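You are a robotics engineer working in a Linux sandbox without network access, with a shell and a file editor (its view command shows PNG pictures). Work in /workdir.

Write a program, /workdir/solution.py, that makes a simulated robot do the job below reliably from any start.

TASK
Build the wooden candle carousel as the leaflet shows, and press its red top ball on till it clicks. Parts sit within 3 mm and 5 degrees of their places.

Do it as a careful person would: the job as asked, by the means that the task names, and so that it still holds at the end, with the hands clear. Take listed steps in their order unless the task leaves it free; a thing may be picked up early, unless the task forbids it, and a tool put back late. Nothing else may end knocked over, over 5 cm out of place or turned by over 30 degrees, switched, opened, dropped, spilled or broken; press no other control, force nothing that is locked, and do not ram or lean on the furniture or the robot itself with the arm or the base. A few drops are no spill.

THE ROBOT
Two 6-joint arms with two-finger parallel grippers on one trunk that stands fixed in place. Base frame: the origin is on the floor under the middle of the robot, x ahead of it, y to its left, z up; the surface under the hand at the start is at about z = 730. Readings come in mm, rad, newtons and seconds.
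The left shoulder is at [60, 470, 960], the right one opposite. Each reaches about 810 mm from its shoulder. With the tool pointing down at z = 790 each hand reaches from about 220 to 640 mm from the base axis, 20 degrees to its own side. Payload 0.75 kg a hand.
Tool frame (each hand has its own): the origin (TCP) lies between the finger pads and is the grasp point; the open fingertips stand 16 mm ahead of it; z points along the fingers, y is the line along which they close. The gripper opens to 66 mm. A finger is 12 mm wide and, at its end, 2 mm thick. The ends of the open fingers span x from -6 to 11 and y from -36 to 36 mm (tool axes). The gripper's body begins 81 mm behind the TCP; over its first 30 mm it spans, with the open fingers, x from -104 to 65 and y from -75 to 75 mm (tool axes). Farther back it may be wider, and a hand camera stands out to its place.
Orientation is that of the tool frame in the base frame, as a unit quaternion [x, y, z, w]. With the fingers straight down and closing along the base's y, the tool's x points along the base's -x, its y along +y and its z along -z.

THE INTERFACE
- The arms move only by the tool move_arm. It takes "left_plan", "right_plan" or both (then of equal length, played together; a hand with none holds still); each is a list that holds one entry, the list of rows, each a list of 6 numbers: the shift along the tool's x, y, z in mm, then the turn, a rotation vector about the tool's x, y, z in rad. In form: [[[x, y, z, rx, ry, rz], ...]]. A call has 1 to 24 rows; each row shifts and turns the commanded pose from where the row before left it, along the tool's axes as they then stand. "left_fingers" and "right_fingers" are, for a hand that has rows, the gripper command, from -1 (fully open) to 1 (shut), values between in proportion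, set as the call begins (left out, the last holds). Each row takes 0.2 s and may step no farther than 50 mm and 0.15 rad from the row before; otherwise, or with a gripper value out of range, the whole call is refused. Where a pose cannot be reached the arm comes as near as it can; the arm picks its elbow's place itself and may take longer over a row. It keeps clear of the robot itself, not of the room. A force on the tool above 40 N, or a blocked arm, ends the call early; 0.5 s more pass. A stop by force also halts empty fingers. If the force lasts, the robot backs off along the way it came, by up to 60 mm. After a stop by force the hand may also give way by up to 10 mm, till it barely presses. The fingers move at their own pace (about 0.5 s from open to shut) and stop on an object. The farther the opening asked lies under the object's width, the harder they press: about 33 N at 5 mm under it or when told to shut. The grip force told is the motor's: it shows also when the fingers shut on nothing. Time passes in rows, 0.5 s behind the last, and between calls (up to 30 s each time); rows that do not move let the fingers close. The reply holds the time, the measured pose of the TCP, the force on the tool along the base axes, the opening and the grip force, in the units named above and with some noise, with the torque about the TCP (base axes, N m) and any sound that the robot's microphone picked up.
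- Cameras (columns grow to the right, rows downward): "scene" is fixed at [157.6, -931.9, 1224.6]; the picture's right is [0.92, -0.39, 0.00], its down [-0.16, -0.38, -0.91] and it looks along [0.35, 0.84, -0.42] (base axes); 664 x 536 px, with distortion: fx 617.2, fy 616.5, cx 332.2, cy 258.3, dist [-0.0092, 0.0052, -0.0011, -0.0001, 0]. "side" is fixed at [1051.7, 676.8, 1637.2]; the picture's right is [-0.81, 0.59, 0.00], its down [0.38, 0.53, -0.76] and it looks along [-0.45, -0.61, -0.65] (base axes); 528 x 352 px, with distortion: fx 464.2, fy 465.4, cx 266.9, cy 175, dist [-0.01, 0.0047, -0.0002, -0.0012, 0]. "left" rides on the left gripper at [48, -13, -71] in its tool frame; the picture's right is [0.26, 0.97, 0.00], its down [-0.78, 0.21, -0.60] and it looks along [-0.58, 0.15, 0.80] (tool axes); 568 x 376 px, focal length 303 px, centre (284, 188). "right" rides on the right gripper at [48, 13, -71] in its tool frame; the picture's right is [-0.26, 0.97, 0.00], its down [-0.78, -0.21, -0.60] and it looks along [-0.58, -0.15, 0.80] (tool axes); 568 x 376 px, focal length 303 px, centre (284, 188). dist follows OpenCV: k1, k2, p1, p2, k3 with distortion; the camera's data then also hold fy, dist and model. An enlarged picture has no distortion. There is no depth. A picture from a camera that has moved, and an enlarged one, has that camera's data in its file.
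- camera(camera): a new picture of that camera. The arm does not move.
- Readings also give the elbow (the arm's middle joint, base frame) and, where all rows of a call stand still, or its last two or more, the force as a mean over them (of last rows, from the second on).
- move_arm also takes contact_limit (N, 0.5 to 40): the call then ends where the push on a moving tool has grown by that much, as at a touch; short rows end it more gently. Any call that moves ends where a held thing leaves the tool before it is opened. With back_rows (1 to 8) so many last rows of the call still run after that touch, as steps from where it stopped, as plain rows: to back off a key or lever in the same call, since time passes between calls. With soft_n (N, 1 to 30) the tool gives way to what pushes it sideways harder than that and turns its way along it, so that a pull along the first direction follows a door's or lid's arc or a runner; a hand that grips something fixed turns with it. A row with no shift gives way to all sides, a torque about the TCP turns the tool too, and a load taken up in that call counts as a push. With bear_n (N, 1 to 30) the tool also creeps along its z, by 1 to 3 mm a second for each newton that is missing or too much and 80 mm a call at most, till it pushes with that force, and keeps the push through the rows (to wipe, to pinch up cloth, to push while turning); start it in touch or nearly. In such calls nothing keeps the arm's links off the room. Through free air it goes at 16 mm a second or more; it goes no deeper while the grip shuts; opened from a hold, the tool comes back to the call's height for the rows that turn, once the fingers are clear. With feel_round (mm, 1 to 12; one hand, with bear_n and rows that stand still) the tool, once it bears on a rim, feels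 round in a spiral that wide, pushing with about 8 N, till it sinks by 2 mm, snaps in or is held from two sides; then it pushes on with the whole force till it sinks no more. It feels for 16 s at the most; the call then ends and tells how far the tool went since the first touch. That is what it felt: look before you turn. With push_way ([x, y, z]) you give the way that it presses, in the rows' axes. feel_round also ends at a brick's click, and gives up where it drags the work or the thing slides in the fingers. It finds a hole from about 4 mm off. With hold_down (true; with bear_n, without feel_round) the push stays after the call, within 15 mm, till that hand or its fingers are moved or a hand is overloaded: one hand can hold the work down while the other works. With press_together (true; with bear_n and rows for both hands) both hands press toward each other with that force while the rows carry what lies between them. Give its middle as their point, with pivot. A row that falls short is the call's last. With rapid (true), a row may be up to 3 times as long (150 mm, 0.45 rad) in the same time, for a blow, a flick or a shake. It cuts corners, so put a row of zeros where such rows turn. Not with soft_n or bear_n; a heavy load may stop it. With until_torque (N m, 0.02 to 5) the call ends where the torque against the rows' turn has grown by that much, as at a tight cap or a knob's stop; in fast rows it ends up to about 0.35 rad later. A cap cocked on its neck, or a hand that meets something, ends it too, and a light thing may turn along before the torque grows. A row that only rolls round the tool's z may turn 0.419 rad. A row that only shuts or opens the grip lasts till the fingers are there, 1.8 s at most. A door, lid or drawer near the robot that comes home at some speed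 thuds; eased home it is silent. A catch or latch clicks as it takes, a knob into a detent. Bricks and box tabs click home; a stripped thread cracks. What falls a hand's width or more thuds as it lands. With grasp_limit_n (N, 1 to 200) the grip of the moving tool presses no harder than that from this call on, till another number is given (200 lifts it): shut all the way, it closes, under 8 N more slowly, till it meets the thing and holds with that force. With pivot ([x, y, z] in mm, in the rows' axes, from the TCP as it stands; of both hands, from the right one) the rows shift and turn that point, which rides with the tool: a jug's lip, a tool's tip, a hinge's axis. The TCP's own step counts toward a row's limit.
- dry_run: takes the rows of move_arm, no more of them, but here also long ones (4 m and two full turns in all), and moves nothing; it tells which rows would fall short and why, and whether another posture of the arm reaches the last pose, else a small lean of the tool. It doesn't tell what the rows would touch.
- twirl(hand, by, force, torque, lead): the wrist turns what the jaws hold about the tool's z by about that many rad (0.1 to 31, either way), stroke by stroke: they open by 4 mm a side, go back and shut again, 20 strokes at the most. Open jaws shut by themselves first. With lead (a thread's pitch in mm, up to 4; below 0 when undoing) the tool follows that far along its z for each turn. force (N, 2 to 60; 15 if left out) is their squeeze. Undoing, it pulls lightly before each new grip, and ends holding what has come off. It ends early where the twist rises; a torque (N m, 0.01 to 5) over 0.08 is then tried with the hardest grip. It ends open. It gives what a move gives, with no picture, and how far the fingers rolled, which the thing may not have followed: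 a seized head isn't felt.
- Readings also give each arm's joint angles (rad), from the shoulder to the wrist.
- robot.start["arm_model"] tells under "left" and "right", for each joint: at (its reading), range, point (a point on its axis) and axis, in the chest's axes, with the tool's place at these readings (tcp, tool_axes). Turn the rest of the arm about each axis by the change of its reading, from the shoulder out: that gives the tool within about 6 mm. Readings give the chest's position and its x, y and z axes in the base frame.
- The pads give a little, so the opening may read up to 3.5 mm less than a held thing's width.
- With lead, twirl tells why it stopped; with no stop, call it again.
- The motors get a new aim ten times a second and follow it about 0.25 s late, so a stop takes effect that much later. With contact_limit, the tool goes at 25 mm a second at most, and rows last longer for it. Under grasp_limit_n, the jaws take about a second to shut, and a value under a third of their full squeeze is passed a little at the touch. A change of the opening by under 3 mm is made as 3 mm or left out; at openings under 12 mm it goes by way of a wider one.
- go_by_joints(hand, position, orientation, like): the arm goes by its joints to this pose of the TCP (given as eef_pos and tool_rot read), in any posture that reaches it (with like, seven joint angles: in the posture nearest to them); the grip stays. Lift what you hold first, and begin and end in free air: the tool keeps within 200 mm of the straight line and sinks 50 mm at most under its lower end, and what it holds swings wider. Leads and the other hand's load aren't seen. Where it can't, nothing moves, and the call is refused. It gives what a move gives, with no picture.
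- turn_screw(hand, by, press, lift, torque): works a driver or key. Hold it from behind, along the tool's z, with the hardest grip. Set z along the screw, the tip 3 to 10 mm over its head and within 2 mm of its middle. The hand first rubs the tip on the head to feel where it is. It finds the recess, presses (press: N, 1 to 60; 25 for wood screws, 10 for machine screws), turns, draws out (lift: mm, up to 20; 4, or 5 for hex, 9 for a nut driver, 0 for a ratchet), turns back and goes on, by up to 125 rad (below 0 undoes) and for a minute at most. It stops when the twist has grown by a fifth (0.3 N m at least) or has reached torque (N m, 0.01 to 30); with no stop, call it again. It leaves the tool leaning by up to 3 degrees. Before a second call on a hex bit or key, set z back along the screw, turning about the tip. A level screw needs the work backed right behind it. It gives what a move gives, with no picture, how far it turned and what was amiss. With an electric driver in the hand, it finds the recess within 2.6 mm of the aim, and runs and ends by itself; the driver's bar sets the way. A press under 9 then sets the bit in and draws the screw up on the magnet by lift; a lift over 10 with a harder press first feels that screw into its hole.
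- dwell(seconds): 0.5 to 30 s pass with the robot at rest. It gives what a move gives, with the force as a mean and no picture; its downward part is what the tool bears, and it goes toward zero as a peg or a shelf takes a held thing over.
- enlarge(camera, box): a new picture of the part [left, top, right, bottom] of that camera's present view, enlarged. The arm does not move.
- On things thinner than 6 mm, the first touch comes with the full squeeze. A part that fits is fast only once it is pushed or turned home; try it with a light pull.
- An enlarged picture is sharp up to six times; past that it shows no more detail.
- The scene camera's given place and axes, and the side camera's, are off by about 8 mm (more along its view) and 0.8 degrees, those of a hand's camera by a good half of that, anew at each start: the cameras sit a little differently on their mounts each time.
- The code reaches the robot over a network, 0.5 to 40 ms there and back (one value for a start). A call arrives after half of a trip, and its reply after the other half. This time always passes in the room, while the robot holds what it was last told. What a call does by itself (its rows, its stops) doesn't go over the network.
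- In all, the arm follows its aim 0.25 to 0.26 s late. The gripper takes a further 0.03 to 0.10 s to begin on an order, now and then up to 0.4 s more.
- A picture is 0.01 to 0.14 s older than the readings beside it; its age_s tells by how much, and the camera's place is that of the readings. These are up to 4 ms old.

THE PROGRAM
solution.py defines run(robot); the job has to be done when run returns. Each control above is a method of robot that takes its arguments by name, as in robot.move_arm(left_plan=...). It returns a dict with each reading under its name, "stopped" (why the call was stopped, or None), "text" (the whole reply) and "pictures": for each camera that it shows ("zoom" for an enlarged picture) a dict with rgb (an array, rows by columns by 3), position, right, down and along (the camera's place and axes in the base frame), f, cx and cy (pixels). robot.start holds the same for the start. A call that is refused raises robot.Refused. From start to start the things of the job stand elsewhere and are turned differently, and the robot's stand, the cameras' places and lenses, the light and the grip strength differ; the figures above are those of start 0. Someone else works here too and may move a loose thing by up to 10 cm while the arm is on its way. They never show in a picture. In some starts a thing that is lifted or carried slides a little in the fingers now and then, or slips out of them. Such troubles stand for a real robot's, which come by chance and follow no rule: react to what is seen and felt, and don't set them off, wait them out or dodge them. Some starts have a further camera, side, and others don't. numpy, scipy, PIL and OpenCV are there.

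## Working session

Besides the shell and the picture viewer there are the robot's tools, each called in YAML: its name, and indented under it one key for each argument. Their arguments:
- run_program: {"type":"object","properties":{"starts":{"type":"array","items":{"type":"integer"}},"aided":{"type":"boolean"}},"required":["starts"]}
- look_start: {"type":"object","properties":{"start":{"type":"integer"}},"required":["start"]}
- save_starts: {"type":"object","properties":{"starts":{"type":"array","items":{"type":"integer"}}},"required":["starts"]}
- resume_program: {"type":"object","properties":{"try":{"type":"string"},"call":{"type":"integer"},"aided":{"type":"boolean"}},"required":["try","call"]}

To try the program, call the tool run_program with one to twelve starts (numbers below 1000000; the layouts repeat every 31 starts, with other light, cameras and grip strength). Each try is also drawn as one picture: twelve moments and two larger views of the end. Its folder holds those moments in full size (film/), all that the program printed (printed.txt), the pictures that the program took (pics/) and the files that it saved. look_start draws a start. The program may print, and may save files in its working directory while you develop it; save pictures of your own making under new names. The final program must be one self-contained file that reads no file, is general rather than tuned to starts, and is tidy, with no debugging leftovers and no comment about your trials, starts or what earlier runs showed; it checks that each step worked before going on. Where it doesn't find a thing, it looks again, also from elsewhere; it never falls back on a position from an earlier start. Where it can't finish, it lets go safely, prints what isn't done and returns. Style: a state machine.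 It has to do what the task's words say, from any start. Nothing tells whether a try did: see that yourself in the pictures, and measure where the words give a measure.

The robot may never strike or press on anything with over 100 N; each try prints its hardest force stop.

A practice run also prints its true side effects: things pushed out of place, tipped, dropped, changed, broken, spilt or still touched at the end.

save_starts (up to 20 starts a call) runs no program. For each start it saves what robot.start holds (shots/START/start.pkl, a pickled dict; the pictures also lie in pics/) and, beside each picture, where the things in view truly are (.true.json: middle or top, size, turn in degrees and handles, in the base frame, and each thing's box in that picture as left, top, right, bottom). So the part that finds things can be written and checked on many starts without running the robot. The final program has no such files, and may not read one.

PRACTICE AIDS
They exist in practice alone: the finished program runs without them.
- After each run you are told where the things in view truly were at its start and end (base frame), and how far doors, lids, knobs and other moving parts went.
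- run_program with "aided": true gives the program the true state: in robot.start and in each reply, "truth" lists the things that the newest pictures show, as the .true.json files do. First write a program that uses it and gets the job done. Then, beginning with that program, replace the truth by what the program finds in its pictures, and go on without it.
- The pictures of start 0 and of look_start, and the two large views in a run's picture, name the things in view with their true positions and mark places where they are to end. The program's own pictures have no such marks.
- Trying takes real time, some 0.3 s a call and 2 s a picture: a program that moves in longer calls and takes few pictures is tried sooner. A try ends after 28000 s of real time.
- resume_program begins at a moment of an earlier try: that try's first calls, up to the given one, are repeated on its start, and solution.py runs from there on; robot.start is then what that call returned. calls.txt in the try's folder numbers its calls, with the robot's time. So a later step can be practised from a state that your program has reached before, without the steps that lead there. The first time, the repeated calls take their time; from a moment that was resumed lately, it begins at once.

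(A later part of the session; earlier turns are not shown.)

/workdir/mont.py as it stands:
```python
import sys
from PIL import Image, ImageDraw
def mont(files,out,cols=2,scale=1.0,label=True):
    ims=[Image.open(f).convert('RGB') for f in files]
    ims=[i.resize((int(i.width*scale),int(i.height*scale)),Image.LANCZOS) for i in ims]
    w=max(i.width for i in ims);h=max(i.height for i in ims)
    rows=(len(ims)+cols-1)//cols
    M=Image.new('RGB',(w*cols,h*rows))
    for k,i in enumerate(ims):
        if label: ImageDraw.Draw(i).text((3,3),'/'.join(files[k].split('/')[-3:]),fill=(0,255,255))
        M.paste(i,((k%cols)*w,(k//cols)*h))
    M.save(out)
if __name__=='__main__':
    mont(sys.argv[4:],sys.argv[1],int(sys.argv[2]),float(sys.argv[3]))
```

run_program:
  starts: [40,32,45,44]

```text
start 40: the program ran to its end; ended at 1827 s after 1407 calls; force stops 0; side effects: none; picture: runs/037_start40/film.png
truly, at the start (base frame, mm): carousel base middle [485.0, -100.0, 744.0], turned -90.0 degrees; carousel turntable middle [637.0, -430.0, 819.0], turned 165.0 degrees; little fir tree middle [348.0, 10.0, 759.0], turned -156.0 degrees; turned post middle [420.0, -272.0, 811.0], turned -90.0 degrees; small red candle middle [355.0, -272.0, 773.0], turned -90.0 degrees; little fir tree middle [510.0, 52.0, 767.0], turned -90.0 degrees; turned post middle [420.0, -352.0, 811.0], turned -90.0 degrees; small red candle middle [355.0, -352.0, 773.0], turned -90.0 degrees; little fir tree middle [570.0, 80.0, 767.0], turned -90.0 degrees; turned post middle [420.0, -432.0, 811.0], turned -90.0 degrees; small red candle middle [355.0, -432.0, 773.0], turned -90.0 degrees; three-armed top frame middle [542.0, -300.0, 751.0], turned -90.0 degrees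; vane hub middle [370.0, 80.0, 747.0], turned -90.0 degrees; wooden vane middle [350.0, 210.0, 756.0], turned -90.0 degrees; wooden vane middle [396.0, 210.0, 756.0], turned -90.0 degrees; wooden vane middle [442.0, 210.0, 756.0], turned -90.0 degrees
truly, at the end (base frame, mm): carousel base middle [488.0, -101.0, 744.0], turned -92.0 degrees; carousel turntable middle [488.0, -101.0, 838.0], turned 147.0 degrees; little fir tree middle [500.0, -124.0, 795.0], turned -137.0 degrees; turned post middle [461.0, -50.0, 820.0], turned 87.0 degrees; small red candle middle [528.0, -37.0, 781.0], turned 71.0 degrees; little fir tree middle [462.0, -100.0, 795.0], turned -120.0 degrees; turned post middle [457.0, -150.0, 820.0], turned -121.0 degrees; small red candle middle [413.0, -98.0, 781.0], turned 46.0 degrees; little fir tree middle [502.0, -79.0, 795.0], turned -169.0 degrees; turned post middle [546.0, -103.0, 820.0], turned -118.0 degrees; small red candle middle [523.0, -167.0, 781.0], turned -116.0 degrees; three-armed top frame middle [503.0, -101.0, 888.0], turned -92.0 degrees; vane hub middle [488.0, -101.0, 911.0], turned 148.0 degrees; wooden vane middle [490.0, -36.0, 919.0], turned 88.0 degrees; wooden vane middle [545.0, -71.0, 920.0], turned 28.0 degrees; wooden vane middle [543.0, -136.0, 920.0], turned -32.0 degrees
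The carousel is built, and its top ball has clicked on.

start 32: the program ran to its end; ended at 1851 s after 1411 calls; force stops 0; side effects: none; picture: runs/037_start32/film.png
truly, at the start (base frame, mm): carousel base middle [435.0, -150.0, 744.0], turned -90.0 degrees; carousel turntable middle [505.0, -477.0, 829.0], turned -90.0 degrees; little fir tree middle [460.0, 57.0, 767.0], turned -90.0 degrees; turned post middle [370.0, -322.0, 811.0], turned -90.0 degrees; small red candle middle [305.0, -322.0, 773.0], turned -90.0 degrees; little fir tree middle [460.0, 2.0, 767.0], turned -90.0 degrees; turned post middle [370.0, -402.0, 811.0], turned -90.0 degrees; small red candle middle [305.0, -402.0, 773.0], turned -90.0 degrees; little fir tree middle [562.0, 15.0, 767.0], turned -106.0 degrees; turned post middle [370.0, -482.0, 811.0], turned -90.0 degrees; small red candle middle [305.0, -482.0, 773.0], turned -90.0 degrees; three-armed top frame middle [492.0, -350.0, 751.0], turned -90.0 degrees; vane hub middle [286.0, -17.0, 747.0], turned -20.0 degrees; wooden vane middle [300.0, 161.0, 756.0], turned -90.0 degrees; wooden vane middle [346.0, 161.0, 756.0], turned -90.0 degrees; wooden vane middle [392.0, 161.0, 756.0], turned -90.0 degrees
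truly, at the end (base frame, mm): carousel base middle [436.0, -149.0, 744.0], turned -90.0 degrees; carousel turntable middle [436.0, -149.0, 838.0], turned -92.0 degrees; little fir tree middle [410.0, -148.0, 795.0], turned -119.0 degrees; turned post middle [408.0, -98.0, 820.0], turned -179.0 degrees; small red candle middle [474.0, -84.0, 781.0], turned -55.0 degrees; little fir tree middle [449.0, -172.0, 795.0], turned 14.0 degrees; turned post middle [407.0, -199.0, 820.0], turned -119.0 degrees; small red candle middle [362.0, -148.0, 781.0], turned 52.0 degrees; little fir tree middle [451.0, -127.0, 795.0], turned -163.0 degrees; turned post middle [494.0, -149.0, 820.0], turned -91.0 degrees; small red candle middle [474.0, -214.0, 781.0], turned -115.0 degrees; three-armed top frame middle [451.0, -149.0, 888.0], turned -90.0 degrees; vane hub middle [436.0, -149.0, 911.0], turned -150.0 degrees; wooden vane middle [380.0, -117.0, 920.0], turned 150.0 degrees; wooden vane middle [492.0, -116.0, 920.0], turned 30.0 degrees; wooden vane middle [493.0, -181.0, 920.0], turned -30.0 degrees
The carousel is built, and its top ball has clicked on.

start 45: the program ran to its end; ended at 1755 s after 1365 calls; force stops 0; side effects: none; picture: runs/037_start45/film.png
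truly, at the start (base frame, mm): carousel base middle [485.0, 0.0, 744.0], turned -90.0 degrees; carousel turntable middle [668.0, -256.0, 820.0], turned -174.0 degrees; little fir tree middle [424.0, 393.0, 759.0], turned 158.0 degrees; turned post middle [420.0, -172.0, 811.0], turned -90.0 degrees; small red candle middle [355.0, -172.0, 773.0], turned -90.0 degrees; little fir tree middle [471.0, 393.0, 759.0], turned -82.0 degrees; turned post middle [420.0, -252.0, 811.0], turned -90.0 degrees; small red candle middle [355.0, -252.0, 773.0], turned -90.0 degrees; little fir tree middle [615.0, 111.0, 759.0], turned 88.0 degrees; turned post middle [420.0, -332.0, 811.0], turned -90.0 degrees; small red candle middle [355.0, -332.0, 773.0], turned -90.0 degrees; three-armed top frame middle [542.0, -200.0, 751.0], turned -90.0 degrees; vane hub middle [370.0, 180.0, 747.0], turned -90.0 degrees; wooden vane middle [350.0, 311.0, 756.0], turned -90.0 degrees; wooden vane middle [396.0, 311.0, 756.0], turned -90.0 degrees; wooden vane middle [300.0, 138.0, 737.0], turned -88.0 degrees
truly, at the end (base frame, mm): carousel base middle [487.0, 1.0, 744.0], turned -90.0 degrees; carousel turntable middle [487.0, 1.0, 838.0], turned 150.0 degrees; little fir tree middle [500.0, -22.0, 795.0], turned 28.0 degrees; turned post middle [458.0, 51.0, 820.0], turned 150.0 degrees; small red candle middle [525.0, 65.0, 781.0], turned -146.0 degrees; little fir tree middle [500.0, 23.0, 795.0], turned -91.0 degrees; turned post middle [458.0, -50.0, 821.0], turned -121.0 degrees; small red candle middle [412.0, 1.0, 781.0], turned -30.0 degrees; little fir tree middle [460.0, 1.0, 795.0], turned 139.0 degrees; turned post middle [545.0, 1.0, 820.0], turned -120.0 degrees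; small red candle middle [524.0, -64.0, 781.0], turned -130.0 degrees; three-armed top frame middle [501.0, 1.0, 888.0], turned -90.0 degrees; vane hub middle [487.0, 0.0, 911.0], turned -90.0 degrees; wooden vane middle [543.0, -31.0, 920.0], turned -29.0 degrees; wooden vane middle [431.0, 33.0, 920.0], turned 150.0 degrees; wooden vane middle [430.0, -31.0, 920.0], turned -150.0 degrees
The carousel is built, and its top ball has clicked on.

start 44: the program ran to its end; ended at 1859 s after 1370 calls; force stops 0; side effects: none; picture: runs/037_start44/film.png
truly, at the start (base frame, mm): carousel base middle [435.0, -50.0, 744.0], turned -90.0 degrees; carousel turntable middle [505.0, -377.0, 829.0], turned -90.0 degrees; little fir tree middle [471.0, 150.0, 767.0], turned -91.0 degrees; turned post middle [370.0, -222.0, 811.0], turned -90.0 degrees; small red candle middle [305.0, -222.0, 773.0], turned -90.0 degrees; little fir tree middle [470.0, 95.0, 767.0], turned -91.0 degrees; turned post middle [370.0, -302.0, 811.0], turned -90.0 degrees; small red candle middle [305.0, -302.0, 773.0], turned -90.0 degrees; little fir tree middle [502.0, 346.0, 759.0], turned -88.0 degrees; turned post middle [370.0, -382.0, 811.0], turned -90.0 degrees; small red candle middle [305.0, -382.0, 773.0], turned -90.0 degrees; three-armed top frame middle [492.0, -250.0, 751.0], turned -90.0 degrees; vane hub middle [302.0, 140.0, 747.0], turned -94.0 degrees; wooden vane middle [313.0, 256.0, 756.0], turned -91.0 degrees; wooden vane middle [359.0, 255.0, 756.0], turned -91.0 degrees; wooden vane middle [405.0, 254.0, 756.0], turned -91.0 degrees
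truly, at the end (base frame, mm): carousel base middle [435.0, -50.0, 744.0], turned -90.0 degrees; carousel turntable middle [435.0, -50.0, 838.0], turned 150.0 degrees; little fir tree middle [409.0, -50.0, 795.0], turned -120.0 degrees; turned post middle [493.0, -50.0, 821.0], turned 90.0 degrees; small red candle middle [472.0, 14.0, 781.0], turned -124.0 degrees; little fir tree middle [447.0, -72.0, 795.0], turned 33.0 degrees; turned post middle [406.0, 0.0, 820.0], turned 42.0 degrees; small red candle middle [473.0, -115.0, 781.0], turned 174.0 degrees; little fir tree middle [447.0, -27.0, 795.0], turned -90.0 degrees; turned post middle [406.0, -100.0, 821.0], turned -120.0 degrees; small red candle middle [360.0, -50.0, 781.0], turned 71.0 degrees; three-armed top frame middle [449.0, -50.0, 888.0], turned -90.0 degrees; vane hub middle [434.0, -50.0, 911.0], turned 150.0 degrees; wooden vane middle [379.0, -18.0, 920.0], turned 150.0 degrees; wooden vane middle [378.0, -83.0, 920.0], turned -150.0 degrees; wooden vane middle [434.0, -115.0, 920.0], turned -90.0 degrees
The carousel is built, and its top ball has clicked on.
```

```bash
cd /workdir; cp solution.py tmp/sol_037_dev.py; cp -r dev tmp/dev_037; ./sm 037_start40 037_start32 037_start45 037_start44 | grep -v '^    ' | sed -E 's/[0-9]+:EV turned ([-0-9.]+) \[[^]]*\]?/@\1/g; s/ True//; s/ push / /' | cut -c1-200; grep -h " press \|heard" runs/037*/log.txt | cut -d']' -f2- | tr '\n' ';' | cut -c1-2000
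```

```text
037_start40
 0-124 231r turntable r-45(0.38) seen4 st10 low0.9 [-0.3 -0.1 0.3 0.0 0.0 0.7]
 124-168 75r tree r30(1.17) seen4 st6 low0.71 [-0.0 -0.4 0.1 -0.0 -0.0 1.0]
 168-223 90r tree r45(1.39) seen4 st7 low0.86 [0.1 -0.3 0.1 0.1 -0.0 1.7]
 223-277 84r tree l-45(2.35) seen5 st12 low0.82 [0.4 0.1 0.1 0.0 0.0 0.4]
 277-347 134r post r45(0.56) seen5 st8 low0.78 [0.2 -0.1 0.1 -0.3 0.3 0.2] @-3.36
 347-425 139r post r-15(0.32) seen6 st12 push3 low0.86 [0.4 -0.2 0.1 -0.3 0.0 0.0]
 425-489 101r post r30(0.36) seen4 st11 low0.82 [-0.1 0.2 0.1 -0.3 -0.0 -0.2]
 489-643 209r frame r-30(2.45) seen13 st52 low0.8 [0.7 0.5 0.1 0.0 0.0 0.1]
 643-728 378r candle r-30(10.89) seen7 st14 low0.84 [-0.4 -0.4 0.6 -0.0 0.1 1.1] HO
 728-781 201r candle r30(0.52) seen4 st7 low0.81 [-0.1 0.5 -0.4 0.0 0.2 1.0]
 781-836 130r candle r38(0.52) seen5 st9 low0.89 [-0.1 0.1 -0.1 -0.2 -0.1 0.2]
 836-901 129r hub r-15(2.07) seen4 st16 low0.88 [-0.2 -0.1 0.2 0.1 0.0 0.1]
 901-953 160r vane l-45(1.94) seen4 st9 low0.75 [0.1 0.1 0.9 0.7 3.9 -0.2]
 953-1005 140r vane l-45(3.47) seen4 st9 low0.84 [0.2 -0.3 0.9 -0.0 3.6 -0.0]
 1005-1081 233r vane l38(4.31)@-60.0 vane l-45(2.22) seen5 st12 low0.8 [0.1 0.3 1.0 0.6 4.7 -0.2] @-60.0
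 1081-1151 230r vane l-38(6.41)@-60.0 vane l-38(4.78) seen4 st11 low0.86 [0.2 0.2 1.0 1.4 4.1 -0.3] @-60.0
 1151-1223 179r vane l30(15.65) seen4 st10 low0.8 [0.2 -0.2 1.1 0.7 3.4 -0.3] HO
 1223-1293 159r vane l30(16.35) seen4 st5 low0.84 [0.4 0.0 1.0 0.8 3.8 -0.2] HO
 1293-1373 159r ball r-45(2.37) seen5 st10 low0.69 [0.8 -0.7 0.2 -0.5 -2.0 0.6] @-3.44
 1373-1407 78r seen0 st0 1384:said right ['heard: snap']
 total 1827s 3239r
037_start32
 0-118 213r turntable r0(0.18) seen4 st5 low0.92 [-0.3 -0.1 0.2 -0.1 0.0 -0.2]
 118-190 137r tree r30(1.15) seen7 st18 low0.53 [-0.2 -0.1 0.1 0.1 -0.0 0.3]
 190-255 112r tree r-45(1.33) seen6 st12 low0.83 [-0.4 0.2 0.1 -0.0 -0.0 1.6]
 255-319 94r tree l-45(3.08) seen5 st13 low0.81 [0.2 0.3 0.1 0.0 -0.1 -3.3]
 319-401 140r post r30(0.4) seen7 st16 low0.79 [0.2 -0.1 0.2 0.1 -0.4 0.2]
 401-457 109r post r-15(0.33) seen4 st7 low0.87 [-0.4 -0.0 0.2 0.6 0.5 0.2]
 457-513 90r post r-15(0.32) seen4 st6 low0.86 [-0.3 -0.0 0.0 0.2 -0.2 0.0]
 513-597 123r frame r-30(2.47) seen7 st16 push3 low0.86 [0.1 0.3 0.1 0.1 -0.1 -0.2]
 597-665 267r candle r52(6.09) seen5 st18 low0.81 [0.4 -0.1 -0.2 0.0 -0.0 -0.1]
 665-728 200r candle r30(0.61) seen5 st14 low0.79 [-0.0 -0.4 -0.5 -0.1 0.2 -0.1]
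 728-792 146r candle r38(0.5) seen5 st10 low0.85 [0.4 -0.1 -0.1 0.0 -0.1 -0.1]
 792-860 122r hub r0(0.85) seen4 st16 low0.81 [-0.0 -0.1 -0.0 0.1 0.1 -0.4]
 860-916 164r vane l-45(2.35) seen4 st8 low0.84 [0.0 0.4 1.0 0.8 3.8 -0.1]
 916-976 173r vane r-45(2.42) seen5 st6 low0.72 [0.0 0.3 0.9 1.0 3.8 -0.2]
 976-1028 141r vane l-45(3.91) seen4 st8 low0.75 [0.1 0.0 1.0 0.8 3.6 0.1]
 1028-1120 313r vane l-38(6.72)@-90.0 vane l-38(3.23) seen5 st14 low0.83 [0.1 0.5 1.0 0.7 3.9 0.0] @-90.0
 1120-1195 179r vane l30(15.57) seen4 st7 low0.85 [0.0 -0.2 1.0 0.8 3.6 0.1] HO
 1195-1264 149r vane l30(15.73) seen4 st6 low0.84 [0.2 0.2 1.0 0.9 3.8 0.1] HO
 1264-1370 212r ball l60(3.04) seen3 st5 low0.38 [-0.1 -0.5 0.2 -0.4 0.4 0.5] 1279:SETBACK the hub is not turned as it should be
 1370-1411 100r seen0 st0 1388:said right ['heard: snap']
 total 1851s 3184r
037_start45
 0-120 232r turntable r-30(0.26) seen4 st9 low0.88 [-0.1 -0.2 0.2 0.2 0.0 -0.3]
 120-175 97r tree l30(1.26) seen4 st11 low0.7 [-0.0 -0.4 0.1 -0.0 0.1 -0.4]
 175-226 81r tree l-45(1.34) seen5 st11 low0.81 [-0.2 -0.2 0.1 -0.0 0.0 -0.9]
 226-291 130r tree l30(4.14)@-120.0 tree l30(1.34) seen3 st6 low0.71 [-0.2 0.3 0.1 0.1 -0.0 -1.2] @-120.0
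 291-361 136r post r60(0.74) seen4 st10 low0.83 [0.2 0.3 0.1 0.2 -0.2 0.2] @-2.66
 361-414 93r post r-15(0.32) seen4 st11 low0.86 [0.1 0.0 -0.0 0.5 -0.2 -0.3]
 414-475 100r post r45(0.53) seen5 st9 push3 low0.83 [0.0 -0.1 0.1 0.2 0.7 -0.0]
 475-564 114r frame r-30(2.59) seen8 st26 low0.9 [-0.2 0.1 0.1 0.0 -0.2 0.2]
 564-634 244r candle r38(0.58) seen7 st20 low0.85 [-0.1 0.3 0.0 0.1 0.1 -0.2]
 634-701 225r candle l-45(0.93) seen6 st15 low0.82 [0.5 -0.3 -0.1 0.1 -0.1 0.4]
 701-749 135r candle r38(0.53) seen4 st11 low0.87 [0.4 0.1 -0.3 -0.2 -0.1 0.3]
 749-809 110r hub l-30(2.14) seen5 st12 low0.91 [0.4 0.3 -0.0 -0.0 0.0 -0.2]
 809-865 143r vane l-15(1.13) seen4 st7 low0.77 [0.1 0.1 0.8 -0.5 3.6 0.1]
 865-935 163r vane l-38(1.58) seen5 st16 low0.84 [0.1 -0.0 1.0 1.0 3.7 -0.1]
 935-1002 193r vane l-45(1.79) seen6 st11 push2 low0.82 [-0.1 -0.0 1.0 0.3 3.5 0.1]
 1002-1077 187r vane l-15(3.33)@-60.0 vane l-15(1.31) seen4 st11 low0.82 [0.4 0.2 0.8 -0.8 3.9 0.2] @-60.0
 1077-1145 191r vane l-38(2.97) seen5 st10 low0.85 [-0.1 -0.4 1.1 1.1 3.4 0.1]
 1145-1269 287r vane r-40(5.48) seen8 st26 low0.74 [0.7 0.3 1.0 1.1 4.0 0.2] 1164:SETBACK no free way for the right arm 1172:SETBACK no free way for the right arm 1180:SETBACK no free way for the righ
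 1269-1320 93r ball l-30(1.76) seen4 st7 low0.77 [-0.1 -0.4 -0.1 -1.4 -0.3 0.2]
 1320-1365 123r seen0 st0 1343:said right ['heard: snap']
 total 1755s 3077r
037_start44
 0-121 208r turntable r-15(0.19) seen4 st9 low0.92 [0.2 0.1 0.2 -0.1 0.1 0.2]
 121-195 132r tree l-45(1.27) seen8 st14 low0.83 [-0.3 0.3 0.1 0.0 -0.0 0.9]
 195-251 93r tree l-45(1.67) seen4 st9 low0.83 [0.3 0.1 0.1 0.1 -0.1 1.2]
 251-325 144r tree l30(3.93)@-120.0 tree l30(1.14) seen4 st12 low0.73 [0.0 0.3 0.1 0.0 -0.1 -0.5] @-120.0
 325-392 156r post r30(0.49) seen3 st9 low0.83 [0.2 0.0 0.1 -0.0 -0.1 0.2] @7.52
 392-454 112r post r-15(0.32) seen4 st11 low0.84 [0.1 0.2 0.2 -0.1 0.1 -0.2]
 454-511 99r post r30(0.36) seen4 st11 low0.85 [0.2 -0.3 0.1 0.2 -0.1 0.1]
 511-615 167r frame r-30(2.71) seen9 st28 low0.83 [0.2 -0.2 0.3 -0.1 0.1 0.1]
 615-659 234r candle r30(0.58) seen4 st11 low0.83 [0.3 0.0 -0.1 0.1 0.1 0.0]
 659-723 184r candle l-52(2.75) seen5 st13 low0.92 [0.2 -0.3 0.2 0.0 -0.3 0.0]
 723-780 150r candle r30(0.52) seen5 st11 low0.73 [-0.3 0.2 -0.2 -0.1 -0.0 0.5]
 780-884 186r hub r-30(2.13) seen5 st11 low0.83 [-0.1 0.4 0.2 0.1 -0.0 -0.6] 780:SETBACK a frame is no longer where it was
 884-942 170r vane l-45(1.92) seen4 st13 low0.8 [0.1 0.2 0.9 0.5 3.3 0.6]
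 942-1027 256r vane l-15(1.7) seen8 st17 push2,4 low0.85 [0.1 0.1 1.1 0.2 3.6 0.5]
 1027-1077 147r vane l-38(1.99) seen4 st5 low0.83 [0.1 0.1 1.0 1.8 3.6 0.3]
 1077-1155 252r vane l-38(4.05)@-60.0 vane l-38(1.96) seen5 st16 low0.89 [0.2 0.4 0.9 0.5 4.0 0.2] @-60.0
 1155-1208 152r vane l-38(3.49) seen4 st7 low0.85 [-0.0 -0.0 1.0 0.9 3.3 0.1]
 1208-1277 220r vane l38(4.13)@-60.0 vane l38(2.04) seen4 st9 low0.56 [0.5 0.1 0.9 1.1 4.1 0.2] @-60.0
 1277-1331 123r ball l-45(1.9) seen5 st7 low0.63 [0.5 0.3 0.1 -0.4 -0.2 -0.7]
 1331-1370 90r seen0 st0 1347:said right ['heard: snap']
 total 1859s 3275r
 press plan 2.22; press 3 [-0.9, -1.4, 1.1, 0.3, 0.0, 0.0]; press 7 [-1.6, -1.9, 0.0, 0.5, 0.5, -0.1]; said right ['heard: snap']; press 11 [-1.2, -2.3, -0.2, 0.7, 0.9, -0.4]; press plan 2.41; press 3 [-0.3, -0.6, 0.9, -0.3, 0.2, 0.4]; said right ['heard: snap']; press 7 [-0.8, -1.1, -0.3, -0.3, 0.3, 0.5]; press plan 2.4; press 3 [0.2, 0.5, 1.8, -0.5, 0.9, -0.0]; press 7 [1.0, 1.1, 1.5, -0.7, 0.9, -0.2]; said right ['heard: snap']; press 11 [0.8, 0.4, -0.4, -0.7, 1.0, -0.4]; press plan 2.56; press 3 [0.5, -0.6, 1.5, -0.1, -0.5, 0.3]; press 7 [1.4, -1.4, 1.5, 0.0, -0.8, 0.2]; press 11 [1.8, -1.6, 1.5, 0.1, -1.0, 0.2]; press 15 [2.3, -1.8, 1.1, 0.2, -1.4, 0.1]; press 19 [2.3, -2.5, 1.2, 0.4, -1.7, -0.0]; said right ['heard: snap']; press 23 [1.9, -2.7, 0.1, 0.6, -1.8, -0.0];
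```

```bash
cd /workdir && V='review\|locate' ./lg 037_start45 1145 48 | cut -c1-140; V='review\|locate\|look' ./lg 037_start40 505 75 | cut -c1-110 | awk '{ if ($2=="step") printf "(%s %s %s) ", $3,$4,$5; else printf "\n%s ", $0 }'
```

```text
1145 look vane 0.89 sc0.92/519 si0.96/518 le0.87/403 le0.84/585 ri0.83/344 ri0.90/591 low 0.71/672 post sd [0.29 0.24 0.12]
1145 built [-0.1 -0.4 1.1 1.1 3.4 0.1] True
1145 ===== choose
1145 plan vane 5.48 right -40 0.0
1145 ===== fetch
1150 look vane 0.74 sc0.93/746 si0.76/558 ri0.22/352 ri0.80/560 low 0.76/2322 rack tray sd [0.28 0.44 0.21]
1155 at grasp [0.6 0.4 1.3 -0.5 -0.2 0.3]
1156 width 10.8 of 12.2
1161 look vane 0.88 sc0.86/684 si0.82/303 ri0.91/482 ri0.91/486 low 0.83/1112 rack tray sd [0.3 0.52 0.33]
1162 ===== carry
1162 carry 0.42 0.42 None
1162 ===== fit
1164 SETBACK no free way for the right arm
1164 ===== recover
1167 follow base 0.83 [0.0 -0.0 0.0 0.0 0.0 -0.0]
1171 look vane 0.85 sc0.88/626 si0.86/321 ri0.83/488 ri0.83/484 low 0.86/1016 rack tray sd [0.3 0.52 0.35]
1171 ===== carry
1171 carry 0.41 0.41 None
1171 ===== fit
1172 SETBACK no free way for the right arm
1172 ===== recover
1175 follow base 0.83 [-0.0 -0.0 -0.0 0.0 -0.0 -0.0]
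1179 look vane 0.81 sc0.88/613 si0.85/319 ri0.76/482 ri0.75/482 low 0.87/1037 rack tray sd [0.3 0.51 0.33]
1179 ===== carry
1179 carry 0.41 0.41 None
1179 ===== fit
1180 SETBACK no free way for the right arm
1180 ===== recover
1183 follow base 0.83 [0.0 0.0 0.0 0.0 0.0 0.0]
1183 ===== put_aside
1184 SETBACK no free way for the right arm
1184 ===== recover
1189 follow base 0.83 [0.0 0.0 0.0 0.0 0.0 0.0]
1193 look vane 0.91 sc0.91/591 si0.87/315 ri0.93/486 ri0.91/496 low 0.89/1079 base sd [0.32 0.52 0.31]
1193 ===== carry
1193 carry 0.41 0.41 None
1193 ===== fit
1201 look vane 0.87 sc0.98/486 ri0.89/497 ri0.78/628 le0.84/217 le0.87/454 low 0.72/514 vane sd [0.3 0.35 0.16]
1201   seen [3.9 -4.9 -0.1 -0.7 -0.1 0.4] 6.43 23.04 host tilt 2.4
1202   step 15.04 0.79 12.88
1203   step 13.4 0.45 12.29
1208 look vane 0.90 sc0.97/524 ri0.89/488 ri0.89/590 le0.82/335 le0.90/556 low 0.70/448 post sd [0.29 0.32 0.16]
1208   seen [-0.8 1.4 -0.0 0.3 0.3 -0.5] 1.67 14.32 host tilt 2.5
1209   step 14.32 0.8 13.88
1210   step 13.88 1.26 14.22
1211   step 14.22 0.73 13.87
1212   step 13.87 1.54 14.37
1217 look vane 0.91 sc0.94/520 ri0.90/489 ri0.92/573 le0.85/302 le0.90/510 low 0.71/448 post sd [0.29 0.32 0.15]

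511   seen [-1.7 -2.9 -0.0 -0.6 1.2 0.9] 4.15 57.12 host tilt 0.0 (49.12 1.55 51.16) (48.4 0.73 47.92) (47.92 0.84 47.27) (47.4 0.57 47.53) 
521   seen [-1.2 -1.1 -0.0 -0.1 0.7 0.3] 1.86 47.07 host tilt 0.0 (47.4 1.54 47.85) (47.85 1.06 48.58) (48.58 1.21 48.67) (48.67 1.06 48.96) (41.9 1.18 42.46) (38.46 1.57 39.98) 
533   seen [0.9 -0.0 0.0 0.3 -1.2 -0.6] 1.44 39.76 host tilt 0.0 (31.76 0.29 31.45) (23.45 0.31 23.39) 
541   seen [1.0 0.1 0.0 -0.6 -0.5 -0.3] 1.27 23.8 host tilt 0.0 (22.7 1.61 23.55) (22.7 0.78 23.51) (22.7 0.78 23.51) (22.7 0.73 23.59) (15.2 1.43 17.17) 
552   seen [0.3 0.0 0.0 0.2 -1.2 -0.5] 0.77 17.01 host tilt 0.0 (20.7 1.46 20.29) (20.7 1.38 20.68) (20.7 1.38 20.77) (20.77 1.38 20.68) 
562   seen [0.4 -0.6 0.0 -0.4 -0.6 -0.6] 1.25 20.77 host tilt 0.0 (20.77 1.28 21.73) (21.73 0.68 21.44) (15.2 1.87 16.82) 
571   seen [1.3 0.1 0.0 -0.4 -0.4 -0.5] 1.77 16.52 host tilt 0.0 (20.7 0.88 19.09) (20.7 0.77 20.01) (20.7 0.98 19.84) (20.7 0.96 19.73) (15.2 1.85 17.76) 
582   seen [1.7 -0.3 0.0 0.1 -0.0 0.0] 1.73 17.94 host tilt 0.0 (20.7 1.18 20.55) (20.7 0.79 20.7) (20.7 0.87 20.8) (20.8 1.18 20.9) (15.2 0.99 17.11) (13.11 0.74 15.45) 
594   seen [0.7 0.3 0.0 0.7 -0.2 -0.1] 0.9 15.38 host tilt 0.0 (12.6 1.24 13.31) (13.31 0.95 13.51) (13.51 1.27 13.23) (13.23 0.95 13.63) (13.6 1.02 13.75) (6.1 1.97 7.1) 
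606   seen [1.4 0.7 0.0 -0.2 -0.1 -0.4] 2.0 7.28 host tilt 0.0 (11.6 1.13 11.38) (11.6 0.88 11.22) (11.6 1.06 12.01) (12.01 0.34 11.59) 
616   seen [0.7 -0.1 0.0 -0.4 -0.1 -0.1] 0.72 11.73 host tilt 0.0 (11.73 1.26 12.57) (12.57 1.09 12.62) (12.62 1.03 12.73) (12.73 0.98 12.79) (6.1 0.5 7.6) (3.6 1.07 3.27) 
628   seen [-0.5 -0.0 -0.0 0.4 -0.2 0.1] 0.55 3.47 host tilt 0.0 (-0.53 1.67 0.91) 
635   seen [0.6 0.8 0.0 0.3 -0.1 -0.1] 1.09 0.71 host tilt 0.0 
643 built [0.7 0.5 0.1 0.0 0.0 0.1] True 
643 ===== choose 
643 plan candle 10.89 right -30 0.0 
643 ===== fetch 
650 at grasp [0.4 -0.5 0.2 -0.2 -0.0 -0.1] 
651 width 12.4 of 13.9 
657 ===== carry 
657 carry inf 10.7 45 
657 ===== hand_over 
668 at grasp [-0.1 -0.0 -0.3 0.4 0.1 -0.4] 
```

```bash
cd /workdir && V='review\|locate' ./lg 037_start44 770 6 | cut -c1-160; V='review\|locate' ./lg 037_start32 1272 5 | cut -c1-160; ./py mont.py tmp/m.jpg 1 0.62 runs/037_start44/look0780.jpg runs/037_start32/look1279.jpg
```

```text
773 look candle 0.74 ri0.82/137 ri0.81/242 le0.48/108 le0.73/294 low 0.21/257 frame sd [0.37 0.46 0.89]
773   seen [0.8 0.3 0.0 -0.3 0.8 0.3] 0.9 0.15 host tilt 0.0
780 look candle 0.88 sc0.97/409 le0.65/136 le1.00/269 ri0.83/116 ri0.78/278 low 0.20/257 frame sd [0.22 0.35 0.3]
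780 built [-0.3 0.2 -0.2 -0.1 -0.0 0.5] True
780 SETBACK a frame is no longer where it was
780 ===== recover
1273 at grasp [0.2 0.1 -0.1 -0.5 -0.1 -0.1]
1279 look hub 0.38 ri0.40/120 ri0.37/277 low 0.70/270 vane sd [0.42 0.36 0.28]
1279 SETBACK the hub is not turned as it should be
1279 ===== recover
1280 ===== search
```

View /workdir/tmp/m.jpg

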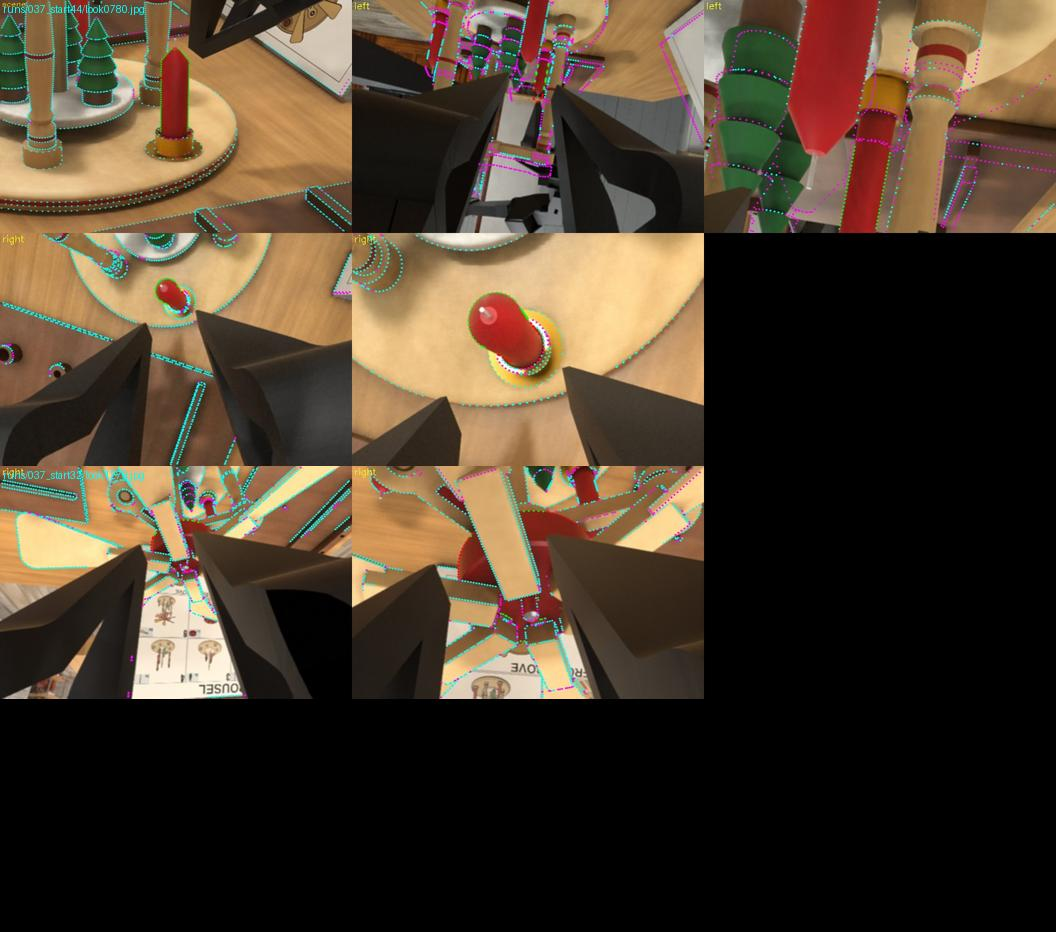

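```bash
cd /workdir && wc -l dev/*.py && cat build.sh
```

```text
   167 dev/a_geom.py
   155 dev/b_shape.py
   124 dev/c_parts.py
   307 dev/d_vision.py
   309 dev/e_arm.py
    72 dev/f_space.py
   293 dev/g_room.py
   194 dev/h_search.py
   294 dev/i_plan.py
   363 dev/j_skill.py
   210 dev/k_job.py
    52 dev/shapes_param.py
    16 dev/t1.py
    10 dev/t2.py
    32 dev/t3.py
    16 dev/t4.py
    14 dev/t5.py
    17 dev/t6.py
    38 dev/t7.py
    39 dev/t8.py
    26 dev/t9.py
    51 dev/xexp_lib.py
   149 dev/z_dev.py
  2948 total
#!/bin/sh
# ./build.sh '{"until":3}'  -> dev build with that cfg;  ./build.sh final -> clean build
cd /workdir/dev
if [ "$1" = final ]; then cat [a-k]_*.py | grep -v '#dev$' > ../solution.py
else cat [a-k]_*.py z_dev.py > ../solution.py; echo "${1:-{\}}" > ../cfg.json; fi
```

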